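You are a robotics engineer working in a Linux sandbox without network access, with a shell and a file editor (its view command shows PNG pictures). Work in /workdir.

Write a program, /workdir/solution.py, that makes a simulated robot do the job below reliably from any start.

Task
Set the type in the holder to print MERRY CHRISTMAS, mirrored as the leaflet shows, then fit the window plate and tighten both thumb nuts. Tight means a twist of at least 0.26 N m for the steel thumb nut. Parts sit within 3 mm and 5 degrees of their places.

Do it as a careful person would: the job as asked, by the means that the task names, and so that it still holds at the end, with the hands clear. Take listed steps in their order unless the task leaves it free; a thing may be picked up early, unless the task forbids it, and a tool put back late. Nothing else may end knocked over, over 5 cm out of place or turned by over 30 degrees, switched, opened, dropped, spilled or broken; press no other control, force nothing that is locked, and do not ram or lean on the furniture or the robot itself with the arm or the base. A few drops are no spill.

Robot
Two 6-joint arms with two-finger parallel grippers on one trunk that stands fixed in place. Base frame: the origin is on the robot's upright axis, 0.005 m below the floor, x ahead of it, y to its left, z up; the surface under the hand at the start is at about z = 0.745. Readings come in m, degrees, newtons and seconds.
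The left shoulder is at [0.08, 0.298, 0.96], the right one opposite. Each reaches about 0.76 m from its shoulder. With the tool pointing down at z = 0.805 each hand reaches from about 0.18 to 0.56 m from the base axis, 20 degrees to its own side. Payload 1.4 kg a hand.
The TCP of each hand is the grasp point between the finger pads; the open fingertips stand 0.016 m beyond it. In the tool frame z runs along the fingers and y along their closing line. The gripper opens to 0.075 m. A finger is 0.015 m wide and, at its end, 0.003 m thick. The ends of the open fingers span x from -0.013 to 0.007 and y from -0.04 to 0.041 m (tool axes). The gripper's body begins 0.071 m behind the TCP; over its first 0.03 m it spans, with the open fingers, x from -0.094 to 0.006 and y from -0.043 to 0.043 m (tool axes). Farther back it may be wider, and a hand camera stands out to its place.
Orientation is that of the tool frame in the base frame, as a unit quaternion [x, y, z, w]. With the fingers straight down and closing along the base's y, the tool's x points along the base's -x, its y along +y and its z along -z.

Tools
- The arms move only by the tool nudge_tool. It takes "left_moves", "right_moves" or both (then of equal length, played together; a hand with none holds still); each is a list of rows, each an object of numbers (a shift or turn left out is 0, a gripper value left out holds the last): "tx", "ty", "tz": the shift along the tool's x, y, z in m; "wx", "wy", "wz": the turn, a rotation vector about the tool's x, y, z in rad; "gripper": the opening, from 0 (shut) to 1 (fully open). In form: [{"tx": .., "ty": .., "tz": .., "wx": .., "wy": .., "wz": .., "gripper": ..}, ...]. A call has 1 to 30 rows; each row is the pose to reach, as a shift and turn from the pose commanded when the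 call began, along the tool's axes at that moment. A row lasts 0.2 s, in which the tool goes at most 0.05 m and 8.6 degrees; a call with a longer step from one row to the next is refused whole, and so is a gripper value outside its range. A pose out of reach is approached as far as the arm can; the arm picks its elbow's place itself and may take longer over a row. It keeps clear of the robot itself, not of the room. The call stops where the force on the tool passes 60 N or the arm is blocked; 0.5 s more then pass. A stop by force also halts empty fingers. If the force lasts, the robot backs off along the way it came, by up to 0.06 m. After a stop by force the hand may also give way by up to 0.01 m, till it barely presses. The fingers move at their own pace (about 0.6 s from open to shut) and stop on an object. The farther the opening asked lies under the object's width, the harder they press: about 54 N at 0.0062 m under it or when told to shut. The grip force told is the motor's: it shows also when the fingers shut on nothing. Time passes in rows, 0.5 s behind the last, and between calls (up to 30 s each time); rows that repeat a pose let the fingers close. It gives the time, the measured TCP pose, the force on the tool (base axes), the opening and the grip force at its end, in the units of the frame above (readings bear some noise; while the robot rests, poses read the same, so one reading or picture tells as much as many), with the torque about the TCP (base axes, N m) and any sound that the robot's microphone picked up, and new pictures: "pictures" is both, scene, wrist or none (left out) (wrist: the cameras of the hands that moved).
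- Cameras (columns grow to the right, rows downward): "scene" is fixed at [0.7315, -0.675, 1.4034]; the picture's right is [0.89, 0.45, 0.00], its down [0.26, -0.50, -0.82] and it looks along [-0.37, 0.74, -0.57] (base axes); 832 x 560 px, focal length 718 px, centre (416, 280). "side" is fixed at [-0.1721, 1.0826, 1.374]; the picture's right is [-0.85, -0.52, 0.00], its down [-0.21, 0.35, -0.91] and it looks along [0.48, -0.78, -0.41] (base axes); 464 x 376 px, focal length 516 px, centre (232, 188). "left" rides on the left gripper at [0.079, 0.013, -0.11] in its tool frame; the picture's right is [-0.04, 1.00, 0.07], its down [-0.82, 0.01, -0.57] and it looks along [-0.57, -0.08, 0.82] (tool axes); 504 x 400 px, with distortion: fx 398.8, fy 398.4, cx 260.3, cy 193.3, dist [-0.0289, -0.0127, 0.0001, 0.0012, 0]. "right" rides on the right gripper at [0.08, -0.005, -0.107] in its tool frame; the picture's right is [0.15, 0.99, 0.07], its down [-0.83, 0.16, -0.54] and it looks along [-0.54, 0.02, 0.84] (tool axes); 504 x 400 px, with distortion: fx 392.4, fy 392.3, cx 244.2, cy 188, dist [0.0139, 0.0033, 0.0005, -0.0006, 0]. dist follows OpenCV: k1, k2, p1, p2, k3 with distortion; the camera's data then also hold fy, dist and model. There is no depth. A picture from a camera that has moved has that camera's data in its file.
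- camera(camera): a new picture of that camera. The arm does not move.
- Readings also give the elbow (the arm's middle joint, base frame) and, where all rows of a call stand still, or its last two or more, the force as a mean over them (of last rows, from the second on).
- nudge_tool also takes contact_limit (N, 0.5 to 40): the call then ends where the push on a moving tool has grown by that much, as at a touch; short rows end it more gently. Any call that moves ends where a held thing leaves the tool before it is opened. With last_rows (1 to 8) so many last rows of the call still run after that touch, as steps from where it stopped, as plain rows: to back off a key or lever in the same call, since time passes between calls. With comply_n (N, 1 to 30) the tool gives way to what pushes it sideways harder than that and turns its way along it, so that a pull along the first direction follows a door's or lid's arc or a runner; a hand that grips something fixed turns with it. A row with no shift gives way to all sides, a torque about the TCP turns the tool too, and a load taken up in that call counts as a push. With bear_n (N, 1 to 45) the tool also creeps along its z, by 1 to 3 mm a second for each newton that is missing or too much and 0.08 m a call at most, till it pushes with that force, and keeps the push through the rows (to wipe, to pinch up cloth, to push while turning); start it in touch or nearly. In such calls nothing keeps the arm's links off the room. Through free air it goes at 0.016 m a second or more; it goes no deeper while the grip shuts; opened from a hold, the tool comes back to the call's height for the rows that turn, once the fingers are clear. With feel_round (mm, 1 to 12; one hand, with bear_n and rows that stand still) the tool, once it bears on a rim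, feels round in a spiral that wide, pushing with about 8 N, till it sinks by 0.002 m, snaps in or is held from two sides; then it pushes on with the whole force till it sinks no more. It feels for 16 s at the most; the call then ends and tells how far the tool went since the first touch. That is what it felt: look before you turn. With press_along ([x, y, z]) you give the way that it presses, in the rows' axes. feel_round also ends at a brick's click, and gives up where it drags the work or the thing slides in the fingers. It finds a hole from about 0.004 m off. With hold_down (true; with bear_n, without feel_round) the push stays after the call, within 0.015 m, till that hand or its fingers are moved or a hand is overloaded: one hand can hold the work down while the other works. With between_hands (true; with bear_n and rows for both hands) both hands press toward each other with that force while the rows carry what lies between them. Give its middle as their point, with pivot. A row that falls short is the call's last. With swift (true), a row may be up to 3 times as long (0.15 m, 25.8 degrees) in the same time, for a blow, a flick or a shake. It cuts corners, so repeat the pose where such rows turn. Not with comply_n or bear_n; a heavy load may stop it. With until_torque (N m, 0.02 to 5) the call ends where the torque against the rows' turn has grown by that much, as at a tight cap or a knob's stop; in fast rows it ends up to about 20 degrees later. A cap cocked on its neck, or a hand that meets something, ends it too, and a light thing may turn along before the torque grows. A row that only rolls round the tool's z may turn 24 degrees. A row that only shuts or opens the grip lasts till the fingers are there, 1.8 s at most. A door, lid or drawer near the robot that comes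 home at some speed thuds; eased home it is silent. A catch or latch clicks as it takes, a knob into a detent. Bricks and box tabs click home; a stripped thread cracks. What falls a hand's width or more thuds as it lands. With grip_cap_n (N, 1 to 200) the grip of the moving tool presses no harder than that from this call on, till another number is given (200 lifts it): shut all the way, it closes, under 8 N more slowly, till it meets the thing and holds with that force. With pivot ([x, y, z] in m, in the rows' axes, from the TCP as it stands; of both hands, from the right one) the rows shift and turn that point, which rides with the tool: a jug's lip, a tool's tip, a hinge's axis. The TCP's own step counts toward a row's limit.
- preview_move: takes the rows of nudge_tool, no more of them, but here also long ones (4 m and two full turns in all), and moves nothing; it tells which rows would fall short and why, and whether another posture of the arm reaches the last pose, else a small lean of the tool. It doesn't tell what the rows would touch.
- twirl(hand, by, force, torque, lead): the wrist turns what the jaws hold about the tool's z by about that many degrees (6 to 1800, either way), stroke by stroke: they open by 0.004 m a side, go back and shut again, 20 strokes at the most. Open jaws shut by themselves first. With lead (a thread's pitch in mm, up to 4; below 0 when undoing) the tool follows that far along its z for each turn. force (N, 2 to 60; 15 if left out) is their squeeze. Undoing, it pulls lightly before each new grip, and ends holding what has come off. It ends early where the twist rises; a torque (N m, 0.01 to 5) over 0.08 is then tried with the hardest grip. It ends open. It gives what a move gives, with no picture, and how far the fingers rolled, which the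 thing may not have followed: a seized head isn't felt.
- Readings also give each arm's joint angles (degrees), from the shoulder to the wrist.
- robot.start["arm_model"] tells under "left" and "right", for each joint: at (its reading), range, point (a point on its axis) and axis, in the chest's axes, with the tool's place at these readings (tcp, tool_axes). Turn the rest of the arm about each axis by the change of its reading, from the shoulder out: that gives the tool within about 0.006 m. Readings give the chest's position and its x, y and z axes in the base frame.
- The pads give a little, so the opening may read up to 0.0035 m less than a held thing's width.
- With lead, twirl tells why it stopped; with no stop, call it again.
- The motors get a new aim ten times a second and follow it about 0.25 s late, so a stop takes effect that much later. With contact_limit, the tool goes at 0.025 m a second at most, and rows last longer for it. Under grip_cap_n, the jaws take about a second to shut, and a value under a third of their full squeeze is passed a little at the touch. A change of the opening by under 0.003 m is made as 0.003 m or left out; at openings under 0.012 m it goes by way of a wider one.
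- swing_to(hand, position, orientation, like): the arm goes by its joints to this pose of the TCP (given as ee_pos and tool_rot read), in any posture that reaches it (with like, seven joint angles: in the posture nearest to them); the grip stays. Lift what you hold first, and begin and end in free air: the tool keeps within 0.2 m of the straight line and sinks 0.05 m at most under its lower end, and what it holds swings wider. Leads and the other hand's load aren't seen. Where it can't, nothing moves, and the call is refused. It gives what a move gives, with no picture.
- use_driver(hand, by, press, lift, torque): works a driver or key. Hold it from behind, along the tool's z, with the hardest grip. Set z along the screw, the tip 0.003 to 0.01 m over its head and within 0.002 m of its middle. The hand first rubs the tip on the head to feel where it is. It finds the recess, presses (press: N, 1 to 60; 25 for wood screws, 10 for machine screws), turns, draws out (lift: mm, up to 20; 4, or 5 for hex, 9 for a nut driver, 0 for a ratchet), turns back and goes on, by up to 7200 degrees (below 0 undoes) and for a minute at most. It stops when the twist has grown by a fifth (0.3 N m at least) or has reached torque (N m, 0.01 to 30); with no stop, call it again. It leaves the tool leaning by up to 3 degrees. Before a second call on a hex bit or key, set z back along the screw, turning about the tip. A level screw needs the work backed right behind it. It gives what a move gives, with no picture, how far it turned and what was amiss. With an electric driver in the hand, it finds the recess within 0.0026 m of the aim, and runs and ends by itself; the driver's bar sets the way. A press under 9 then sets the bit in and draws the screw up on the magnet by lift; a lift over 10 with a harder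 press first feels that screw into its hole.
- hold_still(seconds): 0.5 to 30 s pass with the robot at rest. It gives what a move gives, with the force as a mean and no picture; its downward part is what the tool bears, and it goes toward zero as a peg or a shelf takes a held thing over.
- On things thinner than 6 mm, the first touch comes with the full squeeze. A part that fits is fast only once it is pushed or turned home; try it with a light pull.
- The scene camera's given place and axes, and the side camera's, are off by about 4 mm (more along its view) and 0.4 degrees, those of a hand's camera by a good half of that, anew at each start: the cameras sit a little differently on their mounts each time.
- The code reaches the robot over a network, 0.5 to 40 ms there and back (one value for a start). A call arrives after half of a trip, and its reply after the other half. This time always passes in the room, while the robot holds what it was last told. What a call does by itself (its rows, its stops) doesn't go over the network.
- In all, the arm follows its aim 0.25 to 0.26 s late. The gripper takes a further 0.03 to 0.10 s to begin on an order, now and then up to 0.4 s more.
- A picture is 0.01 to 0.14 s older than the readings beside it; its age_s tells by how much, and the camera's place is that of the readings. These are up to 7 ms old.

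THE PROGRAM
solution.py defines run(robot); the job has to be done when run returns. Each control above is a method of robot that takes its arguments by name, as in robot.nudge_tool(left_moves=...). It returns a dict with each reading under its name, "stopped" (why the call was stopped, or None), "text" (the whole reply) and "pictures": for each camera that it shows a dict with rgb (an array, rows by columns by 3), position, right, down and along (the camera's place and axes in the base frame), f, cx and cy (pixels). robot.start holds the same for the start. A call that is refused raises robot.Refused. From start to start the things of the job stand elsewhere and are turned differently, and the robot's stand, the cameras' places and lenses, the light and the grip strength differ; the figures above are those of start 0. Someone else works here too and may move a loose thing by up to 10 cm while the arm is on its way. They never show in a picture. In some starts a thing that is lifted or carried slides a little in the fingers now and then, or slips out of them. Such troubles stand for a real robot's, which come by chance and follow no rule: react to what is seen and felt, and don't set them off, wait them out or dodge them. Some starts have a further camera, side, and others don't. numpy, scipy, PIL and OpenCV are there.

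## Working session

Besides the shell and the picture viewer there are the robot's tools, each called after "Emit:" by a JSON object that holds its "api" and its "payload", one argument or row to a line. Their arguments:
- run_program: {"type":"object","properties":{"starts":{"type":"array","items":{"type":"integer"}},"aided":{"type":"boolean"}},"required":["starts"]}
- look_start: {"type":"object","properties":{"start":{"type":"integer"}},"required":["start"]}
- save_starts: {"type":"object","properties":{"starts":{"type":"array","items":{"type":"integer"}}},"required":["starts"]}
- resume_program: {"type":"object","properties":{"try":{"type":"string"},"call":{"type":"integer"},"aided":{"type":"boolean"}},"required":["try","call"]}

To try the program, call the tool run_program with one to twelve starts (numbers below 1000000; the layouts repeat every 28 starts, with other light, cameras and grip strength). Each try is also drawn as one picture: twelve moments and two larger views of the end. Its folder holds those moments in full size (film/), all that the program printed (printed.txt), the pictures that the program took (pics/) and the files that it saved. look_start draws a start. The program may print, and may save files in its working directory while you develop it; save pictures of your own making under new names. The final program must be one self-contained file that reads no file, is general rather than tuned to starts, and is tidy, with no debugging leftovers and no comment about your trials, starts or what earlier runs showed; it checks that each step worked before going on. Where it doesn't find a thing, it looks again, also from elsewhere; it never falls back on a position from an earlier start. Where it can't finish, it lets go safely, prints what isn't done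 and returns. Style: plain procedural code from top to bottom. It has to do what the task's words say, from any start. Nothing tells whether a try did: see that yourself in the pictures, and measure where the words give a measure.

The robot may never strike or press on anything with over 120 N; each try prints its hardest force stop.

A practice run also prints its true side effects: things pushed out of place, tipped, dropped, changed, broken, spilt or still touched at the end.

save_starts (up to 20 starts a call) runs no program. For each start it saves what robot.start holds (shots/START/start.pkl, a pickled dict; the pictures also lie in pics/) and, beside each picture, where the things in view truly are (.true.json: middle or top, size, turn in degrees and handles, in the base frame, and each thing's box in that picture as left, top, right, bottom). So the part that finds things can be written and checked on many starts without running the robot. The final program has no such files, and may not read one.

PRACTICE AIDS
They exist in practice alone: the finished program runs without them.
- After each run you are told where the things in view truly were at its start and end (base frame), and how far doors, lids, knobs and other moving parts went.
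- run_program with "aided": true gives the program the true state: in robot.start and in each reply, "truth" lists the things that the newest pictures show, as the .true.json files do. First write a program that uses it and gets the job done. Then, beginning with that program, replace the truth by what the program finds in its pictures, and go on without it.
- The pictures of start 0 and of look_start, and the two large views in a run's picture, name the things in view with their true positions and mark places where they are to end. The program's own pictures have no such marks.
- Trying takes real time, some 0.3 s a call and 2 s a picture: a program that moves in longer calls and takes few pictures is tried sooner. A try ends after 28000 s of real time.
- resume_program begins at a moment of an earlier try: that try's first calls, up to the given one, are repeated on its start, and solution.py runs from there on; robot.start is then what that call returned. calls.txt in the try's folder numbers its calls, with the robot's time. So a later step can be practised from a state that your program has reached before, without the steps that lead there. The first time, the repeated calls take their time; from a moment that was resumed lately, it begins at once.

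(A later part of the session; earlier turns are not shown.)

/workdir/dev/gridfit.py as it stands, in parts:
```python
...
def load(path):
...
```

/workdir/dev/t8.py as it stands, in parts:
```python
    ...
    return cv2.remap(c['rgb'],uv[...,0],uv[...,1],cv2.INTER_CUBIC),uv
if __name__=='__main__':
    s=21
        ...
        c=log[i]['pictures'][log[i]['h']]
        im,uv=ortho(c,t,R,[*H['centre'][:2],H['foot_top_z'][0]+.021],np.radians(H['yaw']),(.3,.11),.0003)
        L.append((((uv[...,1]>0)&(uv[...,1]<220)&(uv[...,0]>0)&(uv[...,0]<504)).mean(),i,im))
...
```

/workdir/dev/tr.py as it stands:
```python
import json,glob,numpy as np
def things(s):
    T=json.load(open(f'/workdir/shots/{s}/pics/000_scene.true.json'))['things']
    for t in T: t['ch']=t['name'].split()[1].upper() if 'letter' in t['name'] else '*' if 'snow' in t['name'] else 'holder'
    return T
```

View /workdir/v/a.jpg

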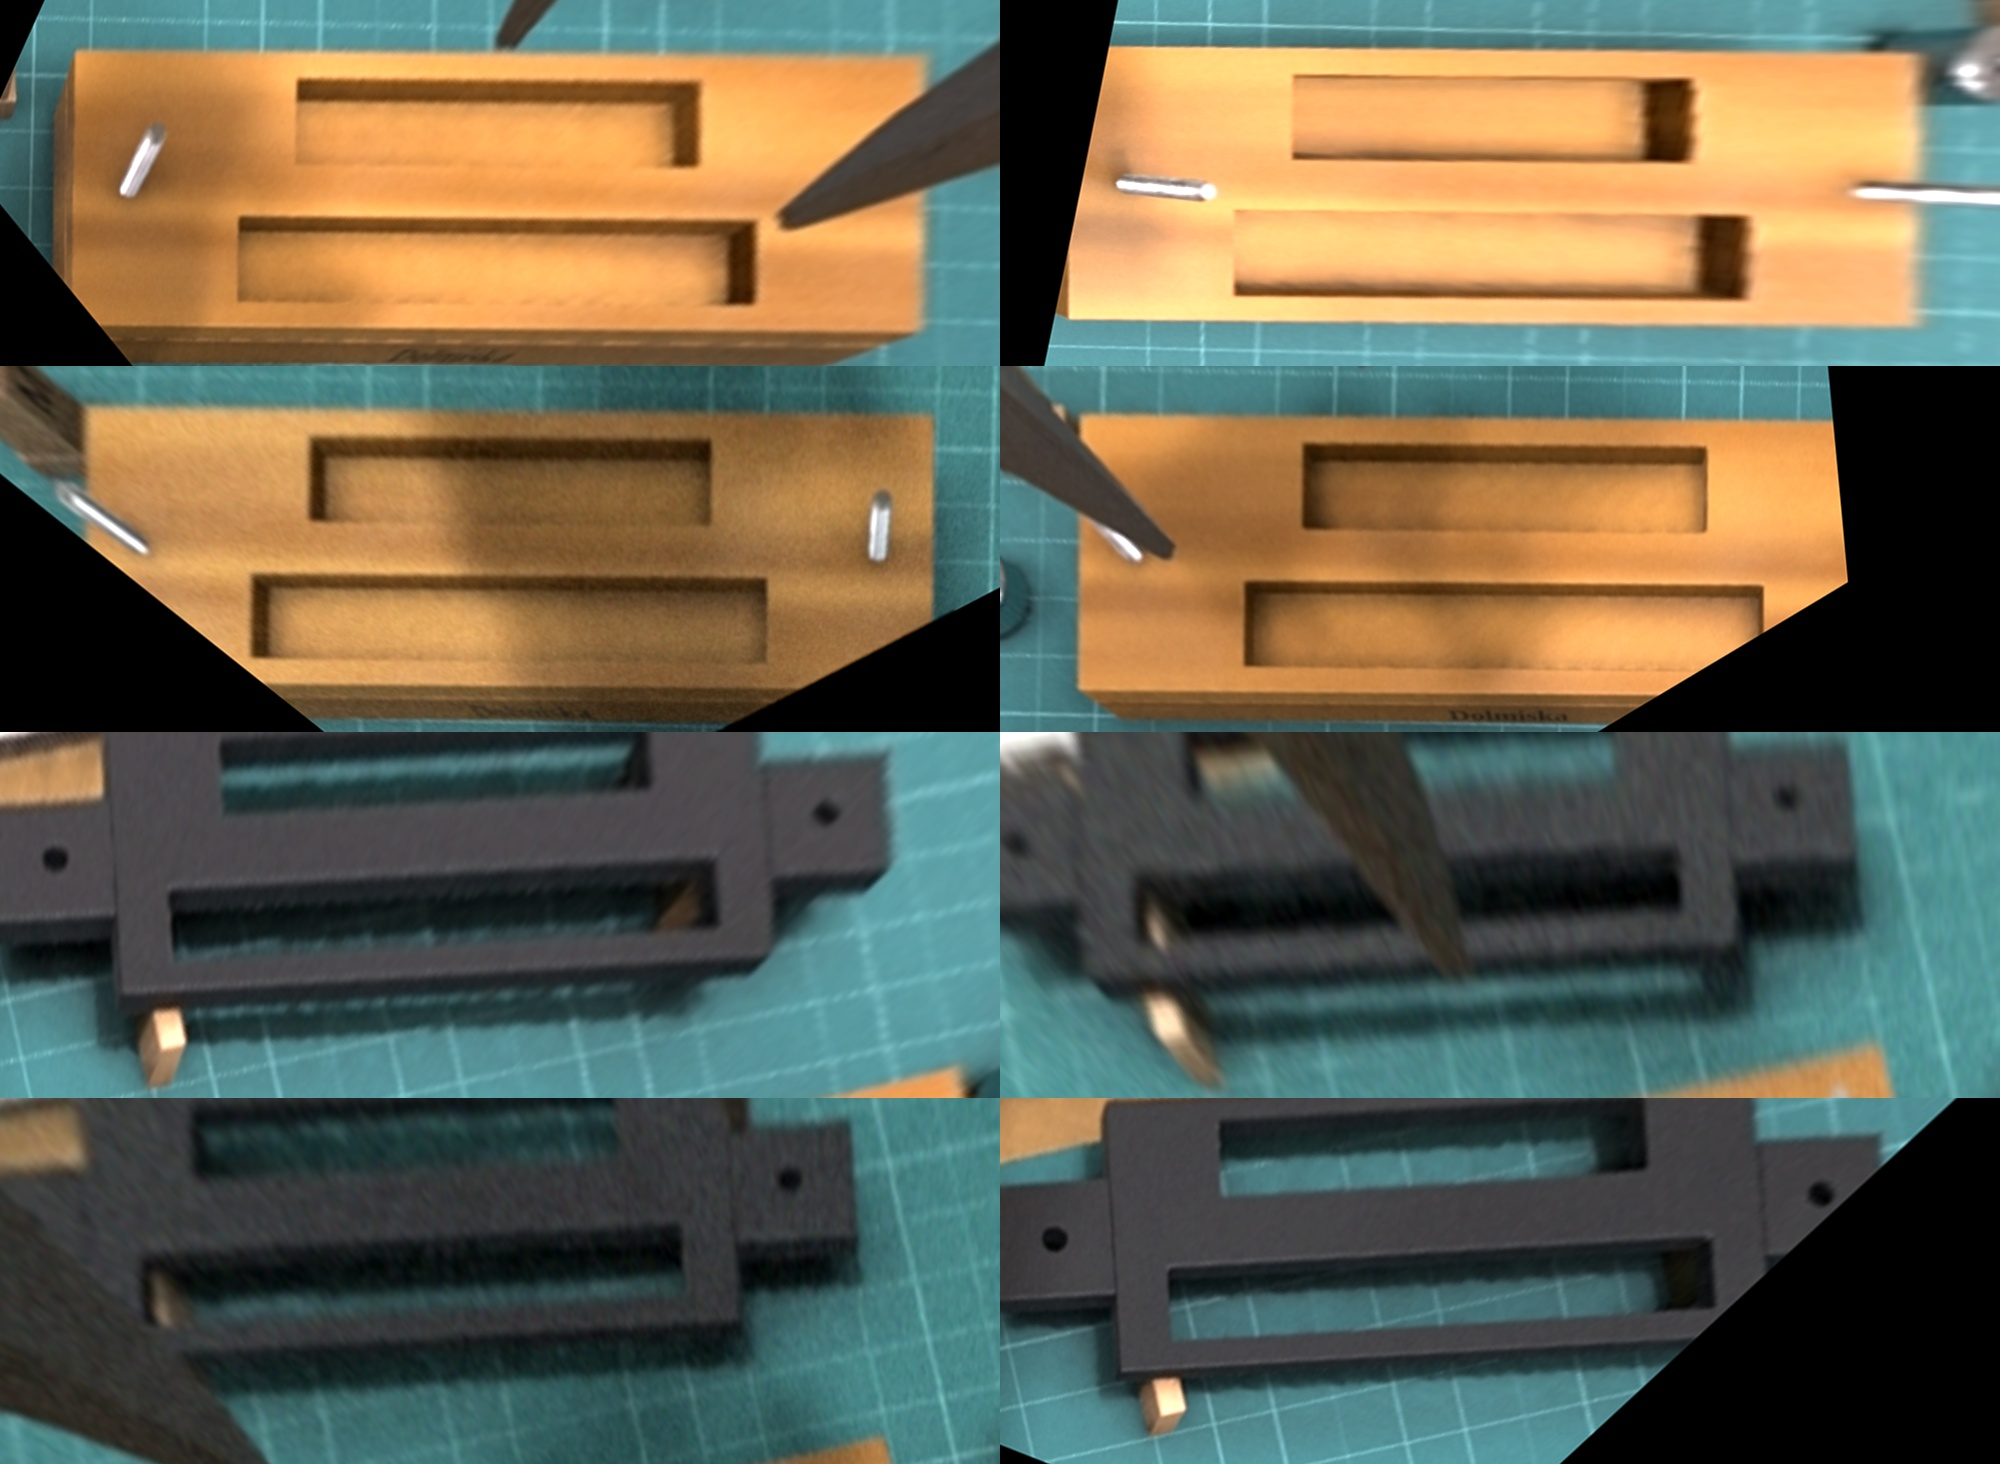

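View /workdir/v/b.jpg

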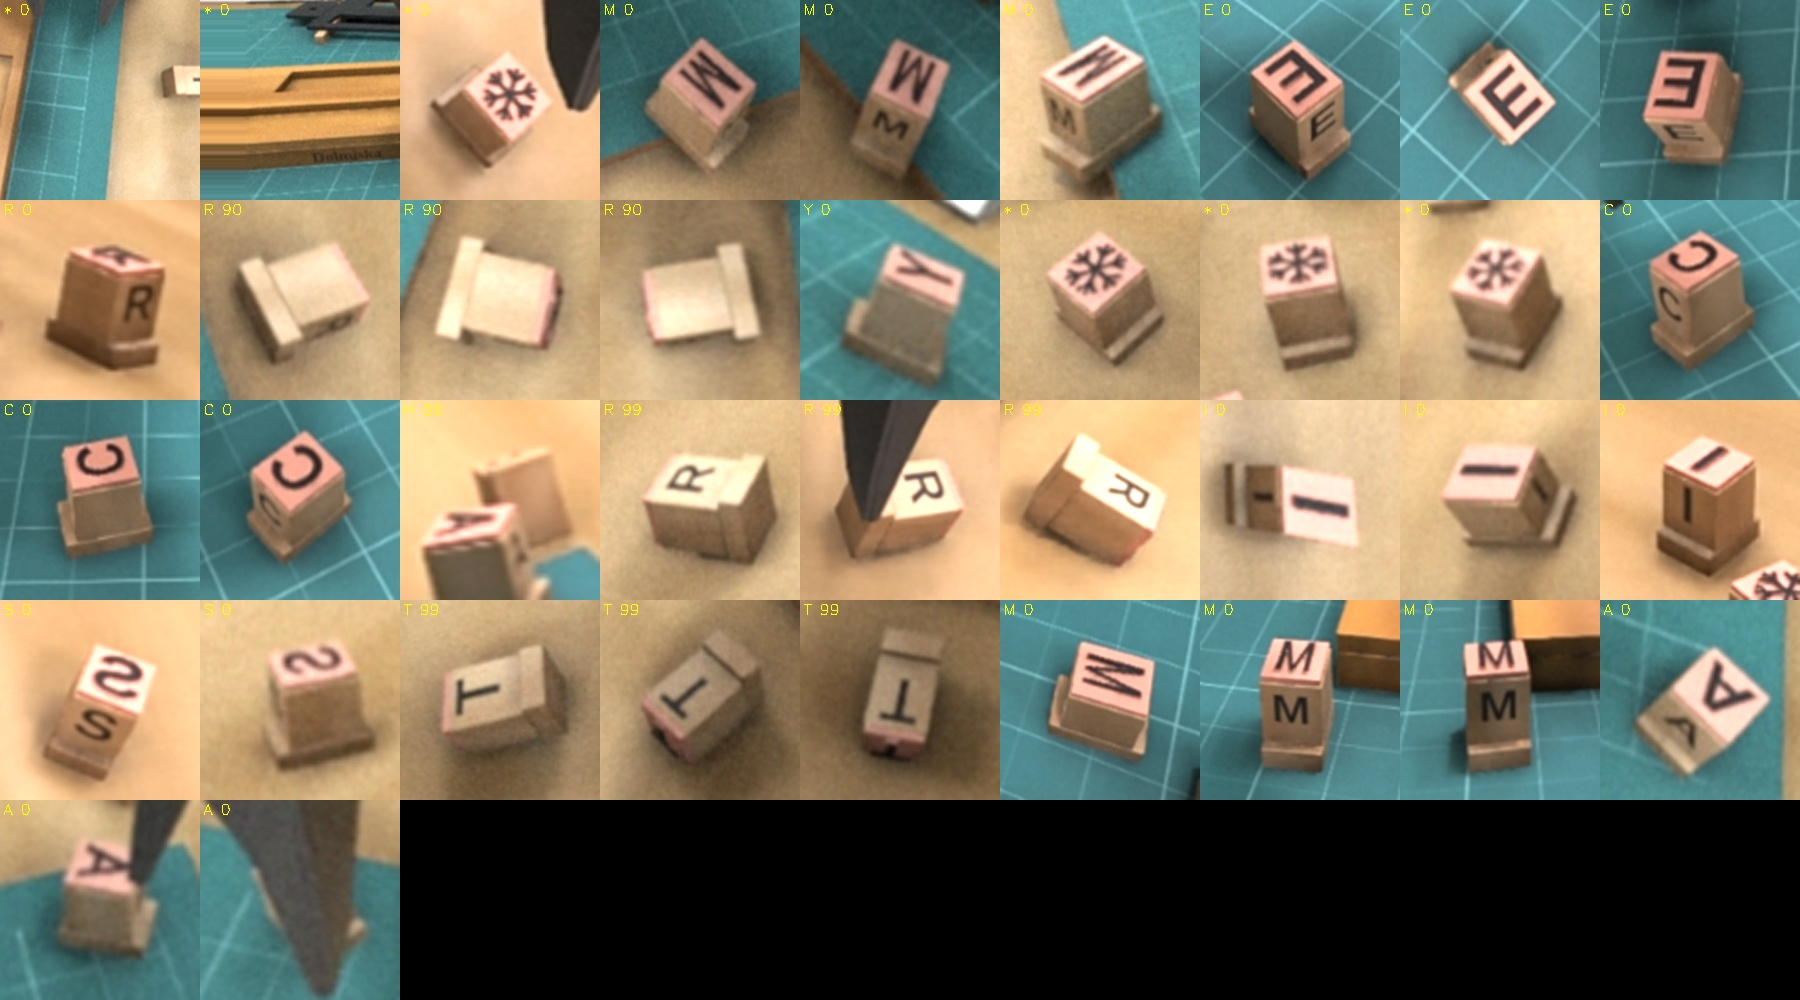

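```bash
cd /workdir; mkdir -p src
cat > src/b_geometry.py <<'EOF'
# ---------------------------------------------------------------- geometry

def turn(vector):
    """Rotation matrices of rotation vectors."""
    vector = np.asarray(vector, float)
    return Rotation.from_rotvec(vector.reshape(-1, 3)).as_matrix().reshape(vector.shape[:-1] + (3, 3))


def turn_vector(matrix):
    return Rotation.from_matrix(matrix).as_rotvec()


def shift(x=0.0, y=0.0, z=0.0):
    """Poses (4 x 4) of plain shifts."""
    xyz = np.stack(np.broadcast_arrays(x, y, z), -1)
    pose = np.zeros(xyz.shape[:-1] + (4, 4)) + np.eye(4)
    pose[..., :3, 3] = xyz
    return pose


def spin(axis, angle):
    """Poses (4 x 4) of plain turns about axis 0, 1 or 2."""
    a, b = (axis + 1) % 3, (axis + 2) % 3
    pose = np.zeros(np.shape(angle) + (4, 4)) + np.eye(4)
    pose[..., a, a] = pose[..., b, b] = np.cos(angle)
    pose[..., b, a] = np.sin(angle)
    pose[..., a, b] = -np.sin(angle)
    return pose


def pose_of(position, axes):
    pose = np.eye(4)
    pose[:3, :3], pose[:3, 3] = axes, position
    return pose


def displaced(pose, step):
    """The pose shifted by step[:3] and turned about its own origin by step[3:]."""
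    return pose_of(pose[:3, 3] + step[:3], turn(step[3:]) @ pose[:3, :3])


def offset(pose, start):
    """The step that displaces start to pose."""
    return np.r_[pose[:3, 3] - start[:3, 3], turn_vector(pose[:3, :3] @ start[:3, :3].T)]


def apply(pose, points):
    return np.asarray(points) @ pose[:3, :3].T + pose[:3, 3]


def heading(pose):
    return np.arctan2(pose[..., 1, 0], pose[..., 0, 0])


def wrap(angle, period=2 * np.pi):
    return (angle + period / 2) % period - period / 2


def tool_pose(position, yaw, pitch):
    """Fingers down, closing across the direction yaw and leaning along it by pitch."""
    return shift(*position) @ spin(2, yaw) @ spin(1, np.pi - pitch)


# ---------------------------------------------------------------- the arms' kinematics

def joint_frames(hand, q):
    """The frame of each of the six joints, and last that of the tool."""
    frames, pose = [], shift(*SHOULDER[hand])
    for j in range(6):
        pose = pose @ spin(JOINT_AXES[j], q[..., j])
        frames.append(pose)
        pose = pose @ shift(*LINKS[j])
    return frames + [pose @ spin(1, np.pi)]


def forward(hand, q):
    return joint_frames(hand, q)[-1]


def jacobian(hand, q, point=(0, 0, 0)):
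    """Shift and turn of a point of the tool for each joint's turn."""
    frames = joint_frames(hand, q)
    axes = np.array([frames[j][:3, JOINT_AXES[j]] for j in range(6)])
    levers = apply(frames[-1], point) - np.array([frame[:3, 3] for frame in frames[:6]])
    return np.vstack([np.cross(axes, levers).T, axes.T])


def inverse(hand, pose):
    """Joint angles of tool poses, and their room to the limits (below 0: out of reach)."""
    axes = pose[..., :3, :3] * [-1, 1, -1]
    wrist = pose[..., :3, 3] - axes @ LINKS[5] - SHOULDER[hand]
    azimuth = np.arctan2(wrist[..., 1], wrist[..., 0])
    local = spin(2, -azimuth)[..., :3, :3] @ axes
    pitch = np.arctan2(local[..., 0, 2], local[..., 2, 2])
    side = -np.arcsin(np.clip(local[..., 1, 2], -1, 1))
    roll = np.arctan2(local[..., 1, 0], local[..., 1, 1])
    out = np.hypot(wrist[..., 0], wrist[..., 1]) - LINKS[0, 0] - LINKS[3, 2] * np.sin(pitch)
    up = wrist[..., 2] - LINKS[3, 2] * np.cos(pitch)
    upper, fore = LINKS[1, 2], norm(LINKS[2])
    cosine = (out ** 2 + up ** 2 - upper ** 2 - fore ** 2) / (2 * upper * fore)
    bend = np.arccos(np.clip(cosine, -1, np.cos(8 * DEG)))
    lift = np.arctan2(out, up) - np.arctan2(fore * np.sin(bend), upper + fore * np.cos(bend))
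    elbow = bend - np.arctan2(LINKS[2, 0], LINKS[2, 2])
    q = np.stack([azimuth, lift, elbow, pitch - lift - elbow, side, roll], -1)
    return q, np.minimum(q - JOINT_RANGE[0], JOINT_RANGE[1] - q).min(-1)


def weight_torque(hand, q):
    """Roughly what the arm's own weight asks of each joint."""
    frames = joint_frames(hand, q)
    torque, mass, moment = np.zeros(np.shape(q)), 0.0, 0.0
    for j in range(5, 0, -1):
        mass += LINK_MASS[j]
        moment = moment + LINK_MASS[j] * (frames[j] @ np.r_[LINK_CENTRE[j], 1])[..., :2]
        lever, axis = moment - mass * frames[j][..., :2, 3], frames[j][..., :2, JOINT_AXES[j]]
        torque[..., j] = 9.81 * (lever[..., 0] * axis[..., 1] - lever[..., 1] * axis[..., 0])
    return torque


def true_pose(hand, q, errors):
    """Where the tool truly is at the readings q. errors: of the arm's base (6), joints (6) and sag (6)."""
    sag = SAG * (1 + errors[12:18]) * weight_torque(hand, q)
    return base_error(errors) @ forward(hand, q + errors[6:12] + sag)


def base_error(errors):
    return displaced(shift(0.5, 0, MAT_TOP), errors[:6]) @ shift(-0.5, 0, -MAT_TOP)


def readings_for(hand, pose):
    """The joint readings at which the tool truly has these poses, and their room to the limits."""
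    errors = arms[hand]["errors"]
    q, _ = inverse(hand, inv(base_error(errors)) @ pose)
    q = q - errors[6:12] - SAG * (1 + errors[12:18]) * weight_torque(hand, q - errors[6:12])
    return q, np.minimum(q - JOINT_RANGE[0], JOINT_RANGE[1] - q).min(-1)


EOF
cat > src/a_head.py <<'EOF'
"""Set the type MERRY CHRISTMAS in its holder, fit the window plate and tighten both thumb nuts."""
import itertools

import cv2
import numpy as np
from numpy.linalg import inv, norm
from scipy.optimize import least_squares
from scipy.spatial.transform import Rotation

MM, DEG = 0.001, np.pi / 180

# The robot. Both arms are reckoned with the same joint signs, from an upright upper arm and a level forearm.
HANDS = ("left", "right")
OTHER = {"left": "right", "right": "left"}
SIDE = {"left": 1, "right": -1}
SHOULDER = {hand: np.array([0.06, 0.3 * SIDE[hand], 0.96]) for hand in HANDS}
JOINT_AXES = (2, 1, 1, 1, 0, 2)
LINKS = np.array([[0.02, 0, 0], [0, 0, 0.264], [0.245, 0, 0.06], [0, 0, -0.074], [0, 0, 0], [-0.044, 0, -0.1663]])
JOINT_RANGE = np.array([[-140, -86, -62, -176, -86, -116], [140, 116, 83, -4, 86, 116]]) * DEG
LINK_MASS = (0, 1.3, 1.0, 0.45, 0.4, 0.6)
LINK_CENTRE = np.array([[0, 0, 0], [0, 0, 0.13], [0.12, 0, 0.03], [0.04, 0, -0.074], [0, 0, -0.035], [0, 0, -0.076]])
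SAG = np.array([0, 0.06, -0.03, 0.55, 0.75, 0]) * DEG
PLAY = np.array([0.2, 0.08, 0.02, 0.05, 0.11, 0.08]) * DEG
LAG = np.array([0.08, 0.06, 0.06, 0.28, 0.28, 0.28])
FULL_OPENING = 0.075

# The work is reckoned in a frame in which the mat's top has this height; each arm is calibrated to that frame.
MAT_TOP, MAT_THICKNESS = 0.748, 0.0077

arms = {}
world = {}


EOF
cat > src/d_vision.py <<'EOF'
# ---------------------------------------------------------------- pictures

def view_of(picture, pose):
    """A picture with its lens, its place and its brightness slopes."""
    rgb = picture["rgb"].astype(np.float32)
    soft = cv2.GaussianBlur(rgb, (0, 0), 0.8)
    level = np.sqrt((cv2.GaussianBlur(rgb.mean(2), (0, 0), 6) + 10) / 100)[..., None]
    lens = np.array([[picture["f"], 0, picture["cx"] - 0.5], [0, picture.get("fy", picture["f"]), picture["cy"] - 0.5],
                     [0, 0, 1]])
    return {"rgb": rgb, "soft": soft, "lens": lens, "dist": np.array(picture.get("dist", np.zeros(5)), float),
            "du": cv2.Sobel(soft, -1, 1, 0) / (8 * level), "dv": cv2.Sobel(soft, -1, 0, 1) / (8 * level),
            "pose": pose, "free": np.pad(np.ones(np.subtract(rgb.shape[:2], 6), np.float32), 3)}


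def project(view, points):
    """Pixels of points; those behind or far beside the camera land outside the picture."""
    local = (points - view["pose"][:3, 3]) @ view["pose"][:3, :3]
    depth = np.maximum(local[..., 2], 1e-4)
    x, y = np.clip(local[..., 0] / depth, -1.1, 1.1), np.clip(local[..., 1] / depth, -1.1, 1.1)
    k1, k2, p1, p2, _ = view["dist"]
    r2 = x * x + y * y
    bulge = 1 + r2 * (k1 + k2 * r2)
    x, y = x * bulge + 2 * p1 * x * y + p2 * (r2 + 2 * x * x), y * bulge + p1 * (r2 + 2 * y * y) + 2 * p2 * x * y
    lens = view["lens"]
    return np.stack([x * lens[0, 0] + lens[0, 2], y * lens[1, 1] + lens[1, 2]], -1)


def sight_lines(view, pixels):
    flat = cv2.undistortPoints(np.asarray(pixels, float).reshape(-1, 1, 2), view["lens"], view["dist"])[:, 0]
    return np.c_[flat, np.ones(len(flat))] @ view["pose"][:3, :3].T


def sample(image, pixels):
    """The image's values at pixels, 0 outside it."""
    flat = pixels.reshape(-1, 2).astype(np.float32)
    padded = np.zeros((len(flat) // 1024 + 1, 1024, 2), np.float32)
    padded.reshape(-1, 2)[:len(flat)] = flat
    values = cv2.remap(image, padded, None, cv2.INTER_LINEAR).reshape((-1,) + image.shape[2:])
    return values[:len(flat)].reshape(pixels.shape[:-1] + image.shape[2:])


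def behind(eye, points, boxes, slack=0.2 * MM):
    """Which points are hidden from the eye by boxes (pairs of corners), all in one frame."""
    hidden = np.zeros(len(points), bool)
    pace = 1 / (points - eye + 1e-12)
    for low, high in boxes:
        a, b = (low + slack - eye) * pace, (high - slack - eye) * pace
        enter, leave = np.minimum(a, b).max(1), np.maximum(a, b).min(1)
        hidden |= (enter < leave) & (enter < 1) & (leave > 0)
    return hidden


def in_sight(view, shape, pose, covers=()):
    """The edge points of a shape at pose that the view shows. covers: (boxes, pose) of things in the way."""
    eye = view["pose"][:3, 3]
    own_eye, edges = apply(inv(pose), eye), shape["edges"]
    towards = own_eye - edges[:, :3]
    facing = (towards * edges[:, 6:9]).sum(1) >= 0.17 * norm(towards, axis=1) * norm(edges[:, 6:9], axis=1)
    edges = edges[facing & (sample(view["free"], project(view, apply(pose, edges[:, :3]))) > 0.99)]
    edges = edges[~behind(own_eye, edges[:, :3], shape["boxes"])]
    for boxes, place in covers:
        back = inv(place)
        edges = edges[~behind(apply(back, eye), apply(back @ pose, edges[:, :3]), boxes, -0.7 * MM)]
    return edges


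def edge_pixels(view, edges, pose):
    """Points, pixels and pixel normals (to the darker side, if one is known) of edge points."""
    points = apply(pose, edges[:, :3])
    pixels = project(view, points)
    along = project(view, points + 1e-4 * edges[:, 3:6] @ pose[:3, :3].T) - pixels
    return points, pixels, along[:, ::-1] * [-1, 1] / (norm(along, axis=1)[:, None] + 1e-12)


def edge_strength(view, pixels, normals, signed):
    """How strong an edge runs through each pixel across its normal."""
    du, dv = sample(view["du"], pixels), sample(view["dv"], pixels)
    nu, nv = normals[..., :1].astype(np.float32), normals[..., 1:].astype(np.float32)
    across, along = du * nu + dv * nv, du * nv - dv * nu
    size = np.sqrt(np.einsum("...k,...k", across, across) / 2.5)
    return np.where(signed, -across[..., 0], size), np.sqrt(np.einsum("...k,...k", along, along) / 2.5)


def edge_merit(view, pixels, normals, signed):
    across, along = edge_strength(view, pixels, normals, signed)
    clear = np.maximum(across - 1.5 * along - 0.4, 0)
    return clear / (clear + 1.5)


def merits(views, shape, pose, shifts, covers=()):
    """How well (0 to 1) the shape's edges are borne out at the pose moved by each of the shifts."""
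    total, count = np.zeros(len(shifts)), 0.1 * len(shape["edges"])
    for view in views:
        edges = in_sight(view, shape, pose, covers)
        if len(edges):
            points, _, normals = edge_pixels(view, edges, pose)
            pixels = project(view, points + shifts[:, None])
            total += edge_merit(view, pixels, normals, edges[:, 6:9].any(1)).sum(1)
            count += len(edges)
    return total / count


def merit(views, shape, pose, covers=()):
    return merits(views, shape, pose, np.zeros((1, 3)), covers)[0]


def edge_matches(view, edges, pose, reach):
    """Points and normals of edge points, the picture's edge nearest to each, and the weight of that match."""
    points, pixels, normals = edge_pixels(view, edges, pose)
    steps = np.arange(-reach - 0.5, reach + 0.6, 0.5)
    line = pixels[:, None] + steps[:, None] * normals[:, None]
    across, along = edge_strength(view, line, normals[:, None], edges[:, 6:9].any(1)[:, None])
    left, middle, right = across[:, :-2], across[:, 1:-1], across[:, 2:]
    clear = np.maximum(middle - along[:, 1:-1] - 0.4, 0) * ((middle >= left) & (middle > right))
    best = (np.sqrt(clear) * np.exp(-(steps[1:-1] / reach) ** 2)).argmax(1)
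    left, middle, right, clear = (a[np.arange(len(best)), best] for a in (left, middle, right, clear))
    found = steps[best + 1] + 0.25 * np.clip((right - left) / np.maximum(2 * middle - left - right, 1e-6), -1, 1)
    return points, normals, pixels + found[:, None] * normals, clear / (clear + 2.5)


def fit(views, shape, pose, spread, reaches=(4, 2.5, 1.5), covers=(), axes=np.eye(3), prior=None):
    """Refine a pose on the edges in the views. spread: how far it may be off, in shift and turn about axes.

    Gives the pose and the information matrix that the pictures alone lend it."""
    prior = pose if prior is None else prior
    frame = np.kron(np.eye(2), axes)
    firmness = frame @ np.diag(1 / np.square(spread)) @ frame.T
    information = np.zeros((6, 6))
    for reach in reaches:
        seen = [(view, in_sight(view, shape, pose, covers)) for view in views]
        matches = [(view, edges[:, :3]) + edge_matches(view, edges, pose, reach)[1:] for view, edges in seen if len(edges)]
        for _ in range(3):
            information, pull = np.zeros((6, 6)), firmness @ offset(prior, pose)
            for view, own, normals, found, weight in matches:
                points = apply(pose, own)
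                pixels = project(view, points + 1e-5 * np.eye(4, 3)[:, None])
                slope = ((pixels[:3] - pixels[3]) * normals).sum(2).T / 1e-5
                slope = np.c_[slope, np.cross(points - pose[:3, 3], slope)]
                miss = ((found - pixels[3]) * normals).sum(1)
                trust = weight / (1 + (miss / (0.4 * reach)) ** 2) / 0.7 ** 2
                information += (slope * trust[:, None]).T @ slope
                pull += slope.T @ (trust * miss)
            pose = displaced(pose, np.linalg.solve(information + firmness, pull))
    return pose, information


def edge_line(start, end, step, face=(0, 0, 0)):
    """Edge points: place, direction and, where the face to its left is the brighter one, that face's normal."""
    start, end = np.array(start, float), np.array(end, float)
    length = norm(end - start)
    count = max(1, round(length / step))
    places = start + (np.arange(count)[:, None] + 0.5) / count * (end - start)
    return np.c_[places, np.tile(np.r_[(end - start) / length, face], (count, 1))]


def edge_loop(corners, z, step, face=(0, 0, 0)):
    return np.vstack([edge_line((*a, z), (*b, z), step, face) for a, b in zip(corners, corners[1:] + corners[:1])])


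def rectangle(half_x, half_y, y=0.0):
    return [(-half_x, y - half_y), (half_x, y - half_y), (half_x, y + half_y), (-half_x, y + half_y)]


def circle(radius, count, x=0.0):
    return [(x + radius * np.cos(a), radius * np.sin(a)) for a in np.arange(count) * 2 * np.pi / count]


def box(half_x, half_y, bottom, top, x=0.0, y=0.0):
    return np.array([[x - half_x, y - half_y, bottom], [x + half_x, y + half_y, top]])


def shape_of(edges, boxes, unit):
    return {"edges": np.vstack(edges) * np.r_[[unit] * 3, [1] * 6], "boxes": [corners * unit for corners in boxes]}


def square_shifts(reach, step):
    line = np.arange(-round(reach / step), round(reach / step) + 1) * step
    return np.array([(x, y, 0) for x in line for y in line])


EOF
cat > dev/lib.py <<'EOF'
import os;os.environ['OMP_NUM_THREADS']=os.environ['OPENBLAS_NUM_THREADS']='1'
import glob,sys,pickle,time
for _f in sorted(glob.glob('/workdir/src/*.py')): exec(compile(open(_f).read(),_f,'exec'))
from plot import panel,grid
from tr import things
np.set_printoptions(precision=2,suppress=True,linewidth=170)
def oldviews(s):
    import gridfit
    M,log=gridfit.load(f'/workdir/runs/007_start{s}/log.pkl');P=pickle.load(open(f'/workdir/dev/P{s}.pkl','rb'));V=[]
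    for i,(t,R) in P.items():
        v=view_of(log[i]['pictures'][log[i]['h']],pose_of(t,R));v['hand']=log[i]['h'];v['log']=log[i];V.append(v)
    return V
def draw(view,items,zoom=2,centre=None,half=None,gain=1.3):
    im=view['rgb'];o=np.zeros(2)
    if centre is not None:
        c=project(view,np.array(centre,float)).round();o=c-half;im=cv2.getRectSubPix(im.astype(np.uint8),(2*half+1,2*half+1),tuple(map(float,c)))
    im=cv2.convertScaleAbs(cv2.resize(im,None,fx=zoom,fy=zoom,interpolation=cv2.INTER_CUBIC).clip(0,255),alpha=gain)[...,::-1].copy()
    for k,(sh,pose,*cov) in enumerate(items):
        e=in_sight(view,sh,pose,*cov)
        for p in (project(view,apply(pose,e[:,:3]))-o+.5)*zoom-.5: cv2.circle(im,tuple((p*16).round().astype(int).tolist()),14,[(0,255,0),(255,0,255),(0,255,255),(255,255,0)][k%4],-1,cv2.LINE_AA,4)
    return im
EOF
cat > dev/m1.py <<'EOF'
from lib import *
UP=(0,0,1)
def lin(a,b,n,face=(0,0,0)): return edge_line(a,b,norm(np.subtract(a,b))/n,face)
def loop(c,z,n,face=(0,0,0)): return np.vstack([lin((*a,z),(*b,z),n[i%len(n)],face) for i,(a,b) in enumerate(zip(c,c[1:]+c[:1]))])
def holder(d,u):
    W,L1,L2,w,y1,y2,dep,H=d
    E=[loop(rectangle(130,W),0,(50,16),UP),loop(rectangle(L1,w,y1)[::-1],0,(30,6),UP),loop(rectangle(L2,w,y2)[::-1],0,(24,6),UP),loop(rectangle(L1,w,y1),-dep,(30,6),UP),loop(rectangle(L2,w,y2),-dep,(24,6),UP),loop(rectangle(130,W),-H,(50,16))]
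    B=[box(130,W,-H,-dep),box(130,(y2-y1)/2-w,-H,0),np.array([[-130,-W,-H],[130,y1-w,0]]),np.array([[-130,y2+w,-H],[130,W,0]])]
    for s in(1,-1): B+=[box((130-L1)/2,W,-H,0,s*(130+L1)/2),box((130-L2)/2,W/2,-H,0,s*(130+L2)/2,W/2)]
    return shape_of(E,B,u)
def plate(d,u):
    L,W,TL,TW,L1,L2,w,y,hx,hr,th=d
    out=[(-L,-W),(L,-W),(L,-TW),(TL,-TW),(TL,TW),(L,TW),(L,W),(-L,W),(-L,TW),(-TL,TW),(-TL,-TW),(-L,-TW)]
    E=[]
    for z in(0,-th): E+=[loop(out,z,(30,4,6,6,6,4)),loop(rectangle(L1,w,-y),z,(30,5)),loop(rectangle(L2,w,y),z,(24,5))]
    E+=[loop(circle(hr,12,s*hx)[::-1],0,(1,),UP) for s in(1,-1)]
    B=[box(TL,y-w,-th,0)]
    for s in(1,-1): B+=[box(L,(W-y-w)/2,-th,0,0,s*(W+y+w)/2),box((L-L1)/2,W,-th,0,s*(L+L1)/2),box((L-L2)/2,W/2,-th,0,s*(L+L2)/2,W/2),box((TL-L1)/2,TW,-th,0,s*(TL+L1)/2)]
    return shape_of(E,B,u)
def block(d,u):
    a,b,c,f,h,pa,pb,ph=d
    E=[loop(rectangle(a,b),0,(6,8)),loop(rectangle(pa,pb),ph,(6,6),UP)]
    for s in(1,-1):
        E+=[lin((-a,s*b,f),(a,s*b,f),6),lin((-a,s*c,f),(a,s*c,f),6)]
        for t in(1,-1): E+=[lin((t*a,s*c,f+1),(t*a,s*c,h),8),lin((t*a,s*b,0),(t*a,s*b,f),2)]
    return shape_of(E,[box(a,b,0,f),box(a,c,0,h),box(pa,pb,0,ph)],u)
def measure(fn,d,obs,spread,iters=(3,2,1.5,1.5)):
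    d=np.array(d,float)
    for reach in iters:
        H=np.eye(len(d))*.1;g=np.zeros(len(d))
        for o in obs:
            v,pose,u,p0=o;sh=fn(d,u);sh['edges']=np.c_[sh['edges'],np.arange(len(sh['edges']))]
            o[1]=pose=fit([v],sh,pose,spread,(reach,),prior=p0)[0]
            e=in_sight(v,sh,pose)
            if len(e)<20: continue
            pts,n,found,w=edge_matches(v,e,pose,reach);I=e[:,9].astype(int);px=project(v,pts);miss=((found-px)*n).sum(1);w=w/(1+(miss/.4/reach)**2)/.5
            Jd=np.array([((project(v,apply(pose,fn(d+.01*x,u)['edges'][I,:3]))-px)*n).sum(1)/.01 for x in np.eye(len(d))]).T
            Jp=np.array([((project(v,apply(displaced(pose,1e-5*x),e[:,:3]))-px)*n).sum(1)/1e-5 for x in np.eye(6)]).T
            A=(Jp.T*w)@Jp+np.diag(1/np.square(spread));B=(Jd.T*w)@Jp
            H+=(Jd.T*w)@Jd-B@inv(A)@B.T;g+=Jd.T@(w*miss)
        d+=np.linalg.solve(H,g)
    return d
if __name__=='__main__':
  for s in map(int,sys.argv[1:]):
    V=oldviews(s);T=things(s);H=T[0];u=H['size'][0]/260
    for v in V: v['free'][200:]=0
    d0=[42,78.3,61,12.8,-20.5,20.5,5,21];sh=holder(d0,u);obs=[];sp=np.array([.01,.01,.002,.002,.002,.03])
    p0=shift(*H['centre'][:2],H['foot_top_z'][0]+21*u)@spin(2,H['yaw']*DEG)
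    for v in V:
        p=fit([v],sh,p0,sp,(8,5,3,2))[0]
        if merit([v],sh,p)>.4 and len(in_sight(v,sh,p))>150: obs.append([v,p,u,p0])
    print(s,'holder W,L1,L2,w,y1,y2,dep,H',len(obs),measure(holder,d0,obs,sp),'z',np.median([o[1][2,3]-p0[2,3] for o in obs])*1000)
    d0=[8.5,12.5,9.5,5,26.5,8,9,28];sh=block(d0,u);obs=[];sp=np.array([.01,.01,.0003,.001,.001,.02])
    for t in T[1:]:
        if t['tilt']>2: continue
        p0=shift(*t['centre'][:2],t['foot_top_z'][0])@spin(2,t['yaw']*DEG)
        for v in V:
            if norm(p0[:3,3]-v['pose'][:3,3])<.27 and len(in_sight(v,sh,p0))>70:
                S=square_shifts(.004,.0005);m=merits([v],sh,p0,S)
                if m.max()>.4: obs.append([v,shift(*S[m.argmax()])@p0,u,p0])
    print(s,'block a,b,c,f,h,pa,pb,ph',len(obs),measure(block,d0,obs,sp,(2,1.5,1.5)))
    d0=[98.5,40,134,18,82,64.5,11,20.5,116,3.5,4];sh=plate(d0,u);obs=[];sp=np.array([.01,.01,.0005,.002,.002,.03])
    S=square_shifts(.06,.003);best=[]
    p0=shift(H['centre'][0]+.13,H['centre'][1],H['foot_top_z'][0]+.011)
    W=sorted(V,key=lambda v:-len(in_sight(v,sh,p0@spin(2,-np.pi/2))))[:14]
    for yaw in range(-120,-60,2):
        p=p0@spin(2,yaw*DEG);m=merits(W[:2],dict(sh,edges=sh['edges'][::3]),p,S);best.append((m.max(),shift(*S[m.argmax()])@p))
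    p0=max(best,key=lambda b:b[0])[1]
    p0=max([fit(W,sh,p0@spin(2,a),[.01,.01,.005,.01,.01,.05],(6,4,3,2,2))[0] for a in(0,np.pi)],key=lambda p:merit(W,sh,p))
    print(s,'plate L,W,TL,TW,L1,L2,w,y,hx,hr,th',measure(plate,d0,[[v,p0,u,p0] for v in W],sp),p0[:2,3],heading(p0)/DEG,'z',(p0[2,3]-H['foot_top_z'][0])*1000,merit(W,sh,p0))
EOF
(python3 dev/m1.py 7 2 0 > v/o1 2>&1 & python3 dev/m1.py 21 18 > v/o2 2>&1; wait); cat v/o1 v/o2 | sed 's/  */ /g' | sort -k2,2
```

```text
0 block a,b,c,f,h,pa,pb,ph 38 [ 8.44 12.53 9.36 5.72 26.5 8.24 9.2 27.77]
18 block a,b,c,f,h,pa,pb,ph 24 [ 8.44 12.62 9.37 5.68 26.5 8.28 9.28 27.74]
2 block a,b,c,f,h,pa,pb,ph 24 [ 8.48 12.49 9.39 5.56 26.5 8.22 9.23 27.68]
21 block a,b,c,f,h,pa,pb,ph 16 [ 8.39 12.53 9.38 5.76 26.5 8.2 9.28 27.83]
7 block a,b,c,f,h,pa,pb,ph 9 [ 8.38 12.43 9.33 5.03 26.5 8.25 9.32 27.63]
0 holder W,L1,L2,w,y1,y2,dep,H 11 [ 42.16 79.42 61.84 13.3 -21.43 20.69 6.69 19.16] z -1.4816608909298257
18 holder W,L1,L2,w,y1,y2,dep,H 14 [ 42.23 79.31 61.82 13.23 -21.57 20.46 6.46 19.06] z -1.1131423279383545
2 holder W,L1,L2,w,y1,y2,dep,H 15 [ 42.14 79.26 61.82 13.18 -21.43 20.54 6.51 19.06] z -1.2697124995671993
21 holder W,L1,L2,w,y1,y2,dep,H 15 [ 42.11 79.24 61.75 13.21 -21.41 20.55 6.54 19.16] z -1.4493116167882958
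7 holder W,L1,L2,w,y1,y2,dep,H 19 [ 42.08 79.36 61.83 13.22 -21.35 20.6 6.74 19.08] z -1.2167738535047157
0 plate L,W,TL,TW,L1,L2,w,y,hx,hr,th [ 96.49 40.11 132.57 17.07 81.2 63.47 10.73 20.98 113.95 3.7 4.19] [0.65 0.14] -77.99565430144237 z 13.859187628634029 0.6569940124779277
18 plate L,W,TL,TW,L1,L2,w,y,hx,hr,th [118.64 39.99 154.83 17.15 102.79 85.78 10.39 20.93 136.39 3.87 3.84] [ 0.71 -0.01] -98.14244927151341 z 15.010639796122828 0.607337988909896
2 plate L,W,TL,TW,L1,L2,w,y,hx,hr,th [ 74.39 40.02 110.53 17.18 57.89 41.41 10.66 20.95 93.03 6.02 4. ] [0.65 0.12] -94.92645747776406 z 14.155691209828847 0.6183139406926
21 plate L,W,TL,TW,L1,L2,w,y,hx,hr,th [ 97.85 40.06 134.55 17.1 81.88 64.08 10.66 21.02 115.35 3.56 3.98] [0.69 0.01] -85.60972304220572 z 13.675664004932141 0.6164873862899478
7 plate L,W,TL,TW,L1,L2,w,y,hx,hr,th [ 95.75 39.8 131.78 17.15 80.76 63.04 10.59 20.94 112.86 3.54 4.13] [ 0.64 -0.1 ] 101.88879540920047 z 14.587477482552957 0.6168864042695508
```

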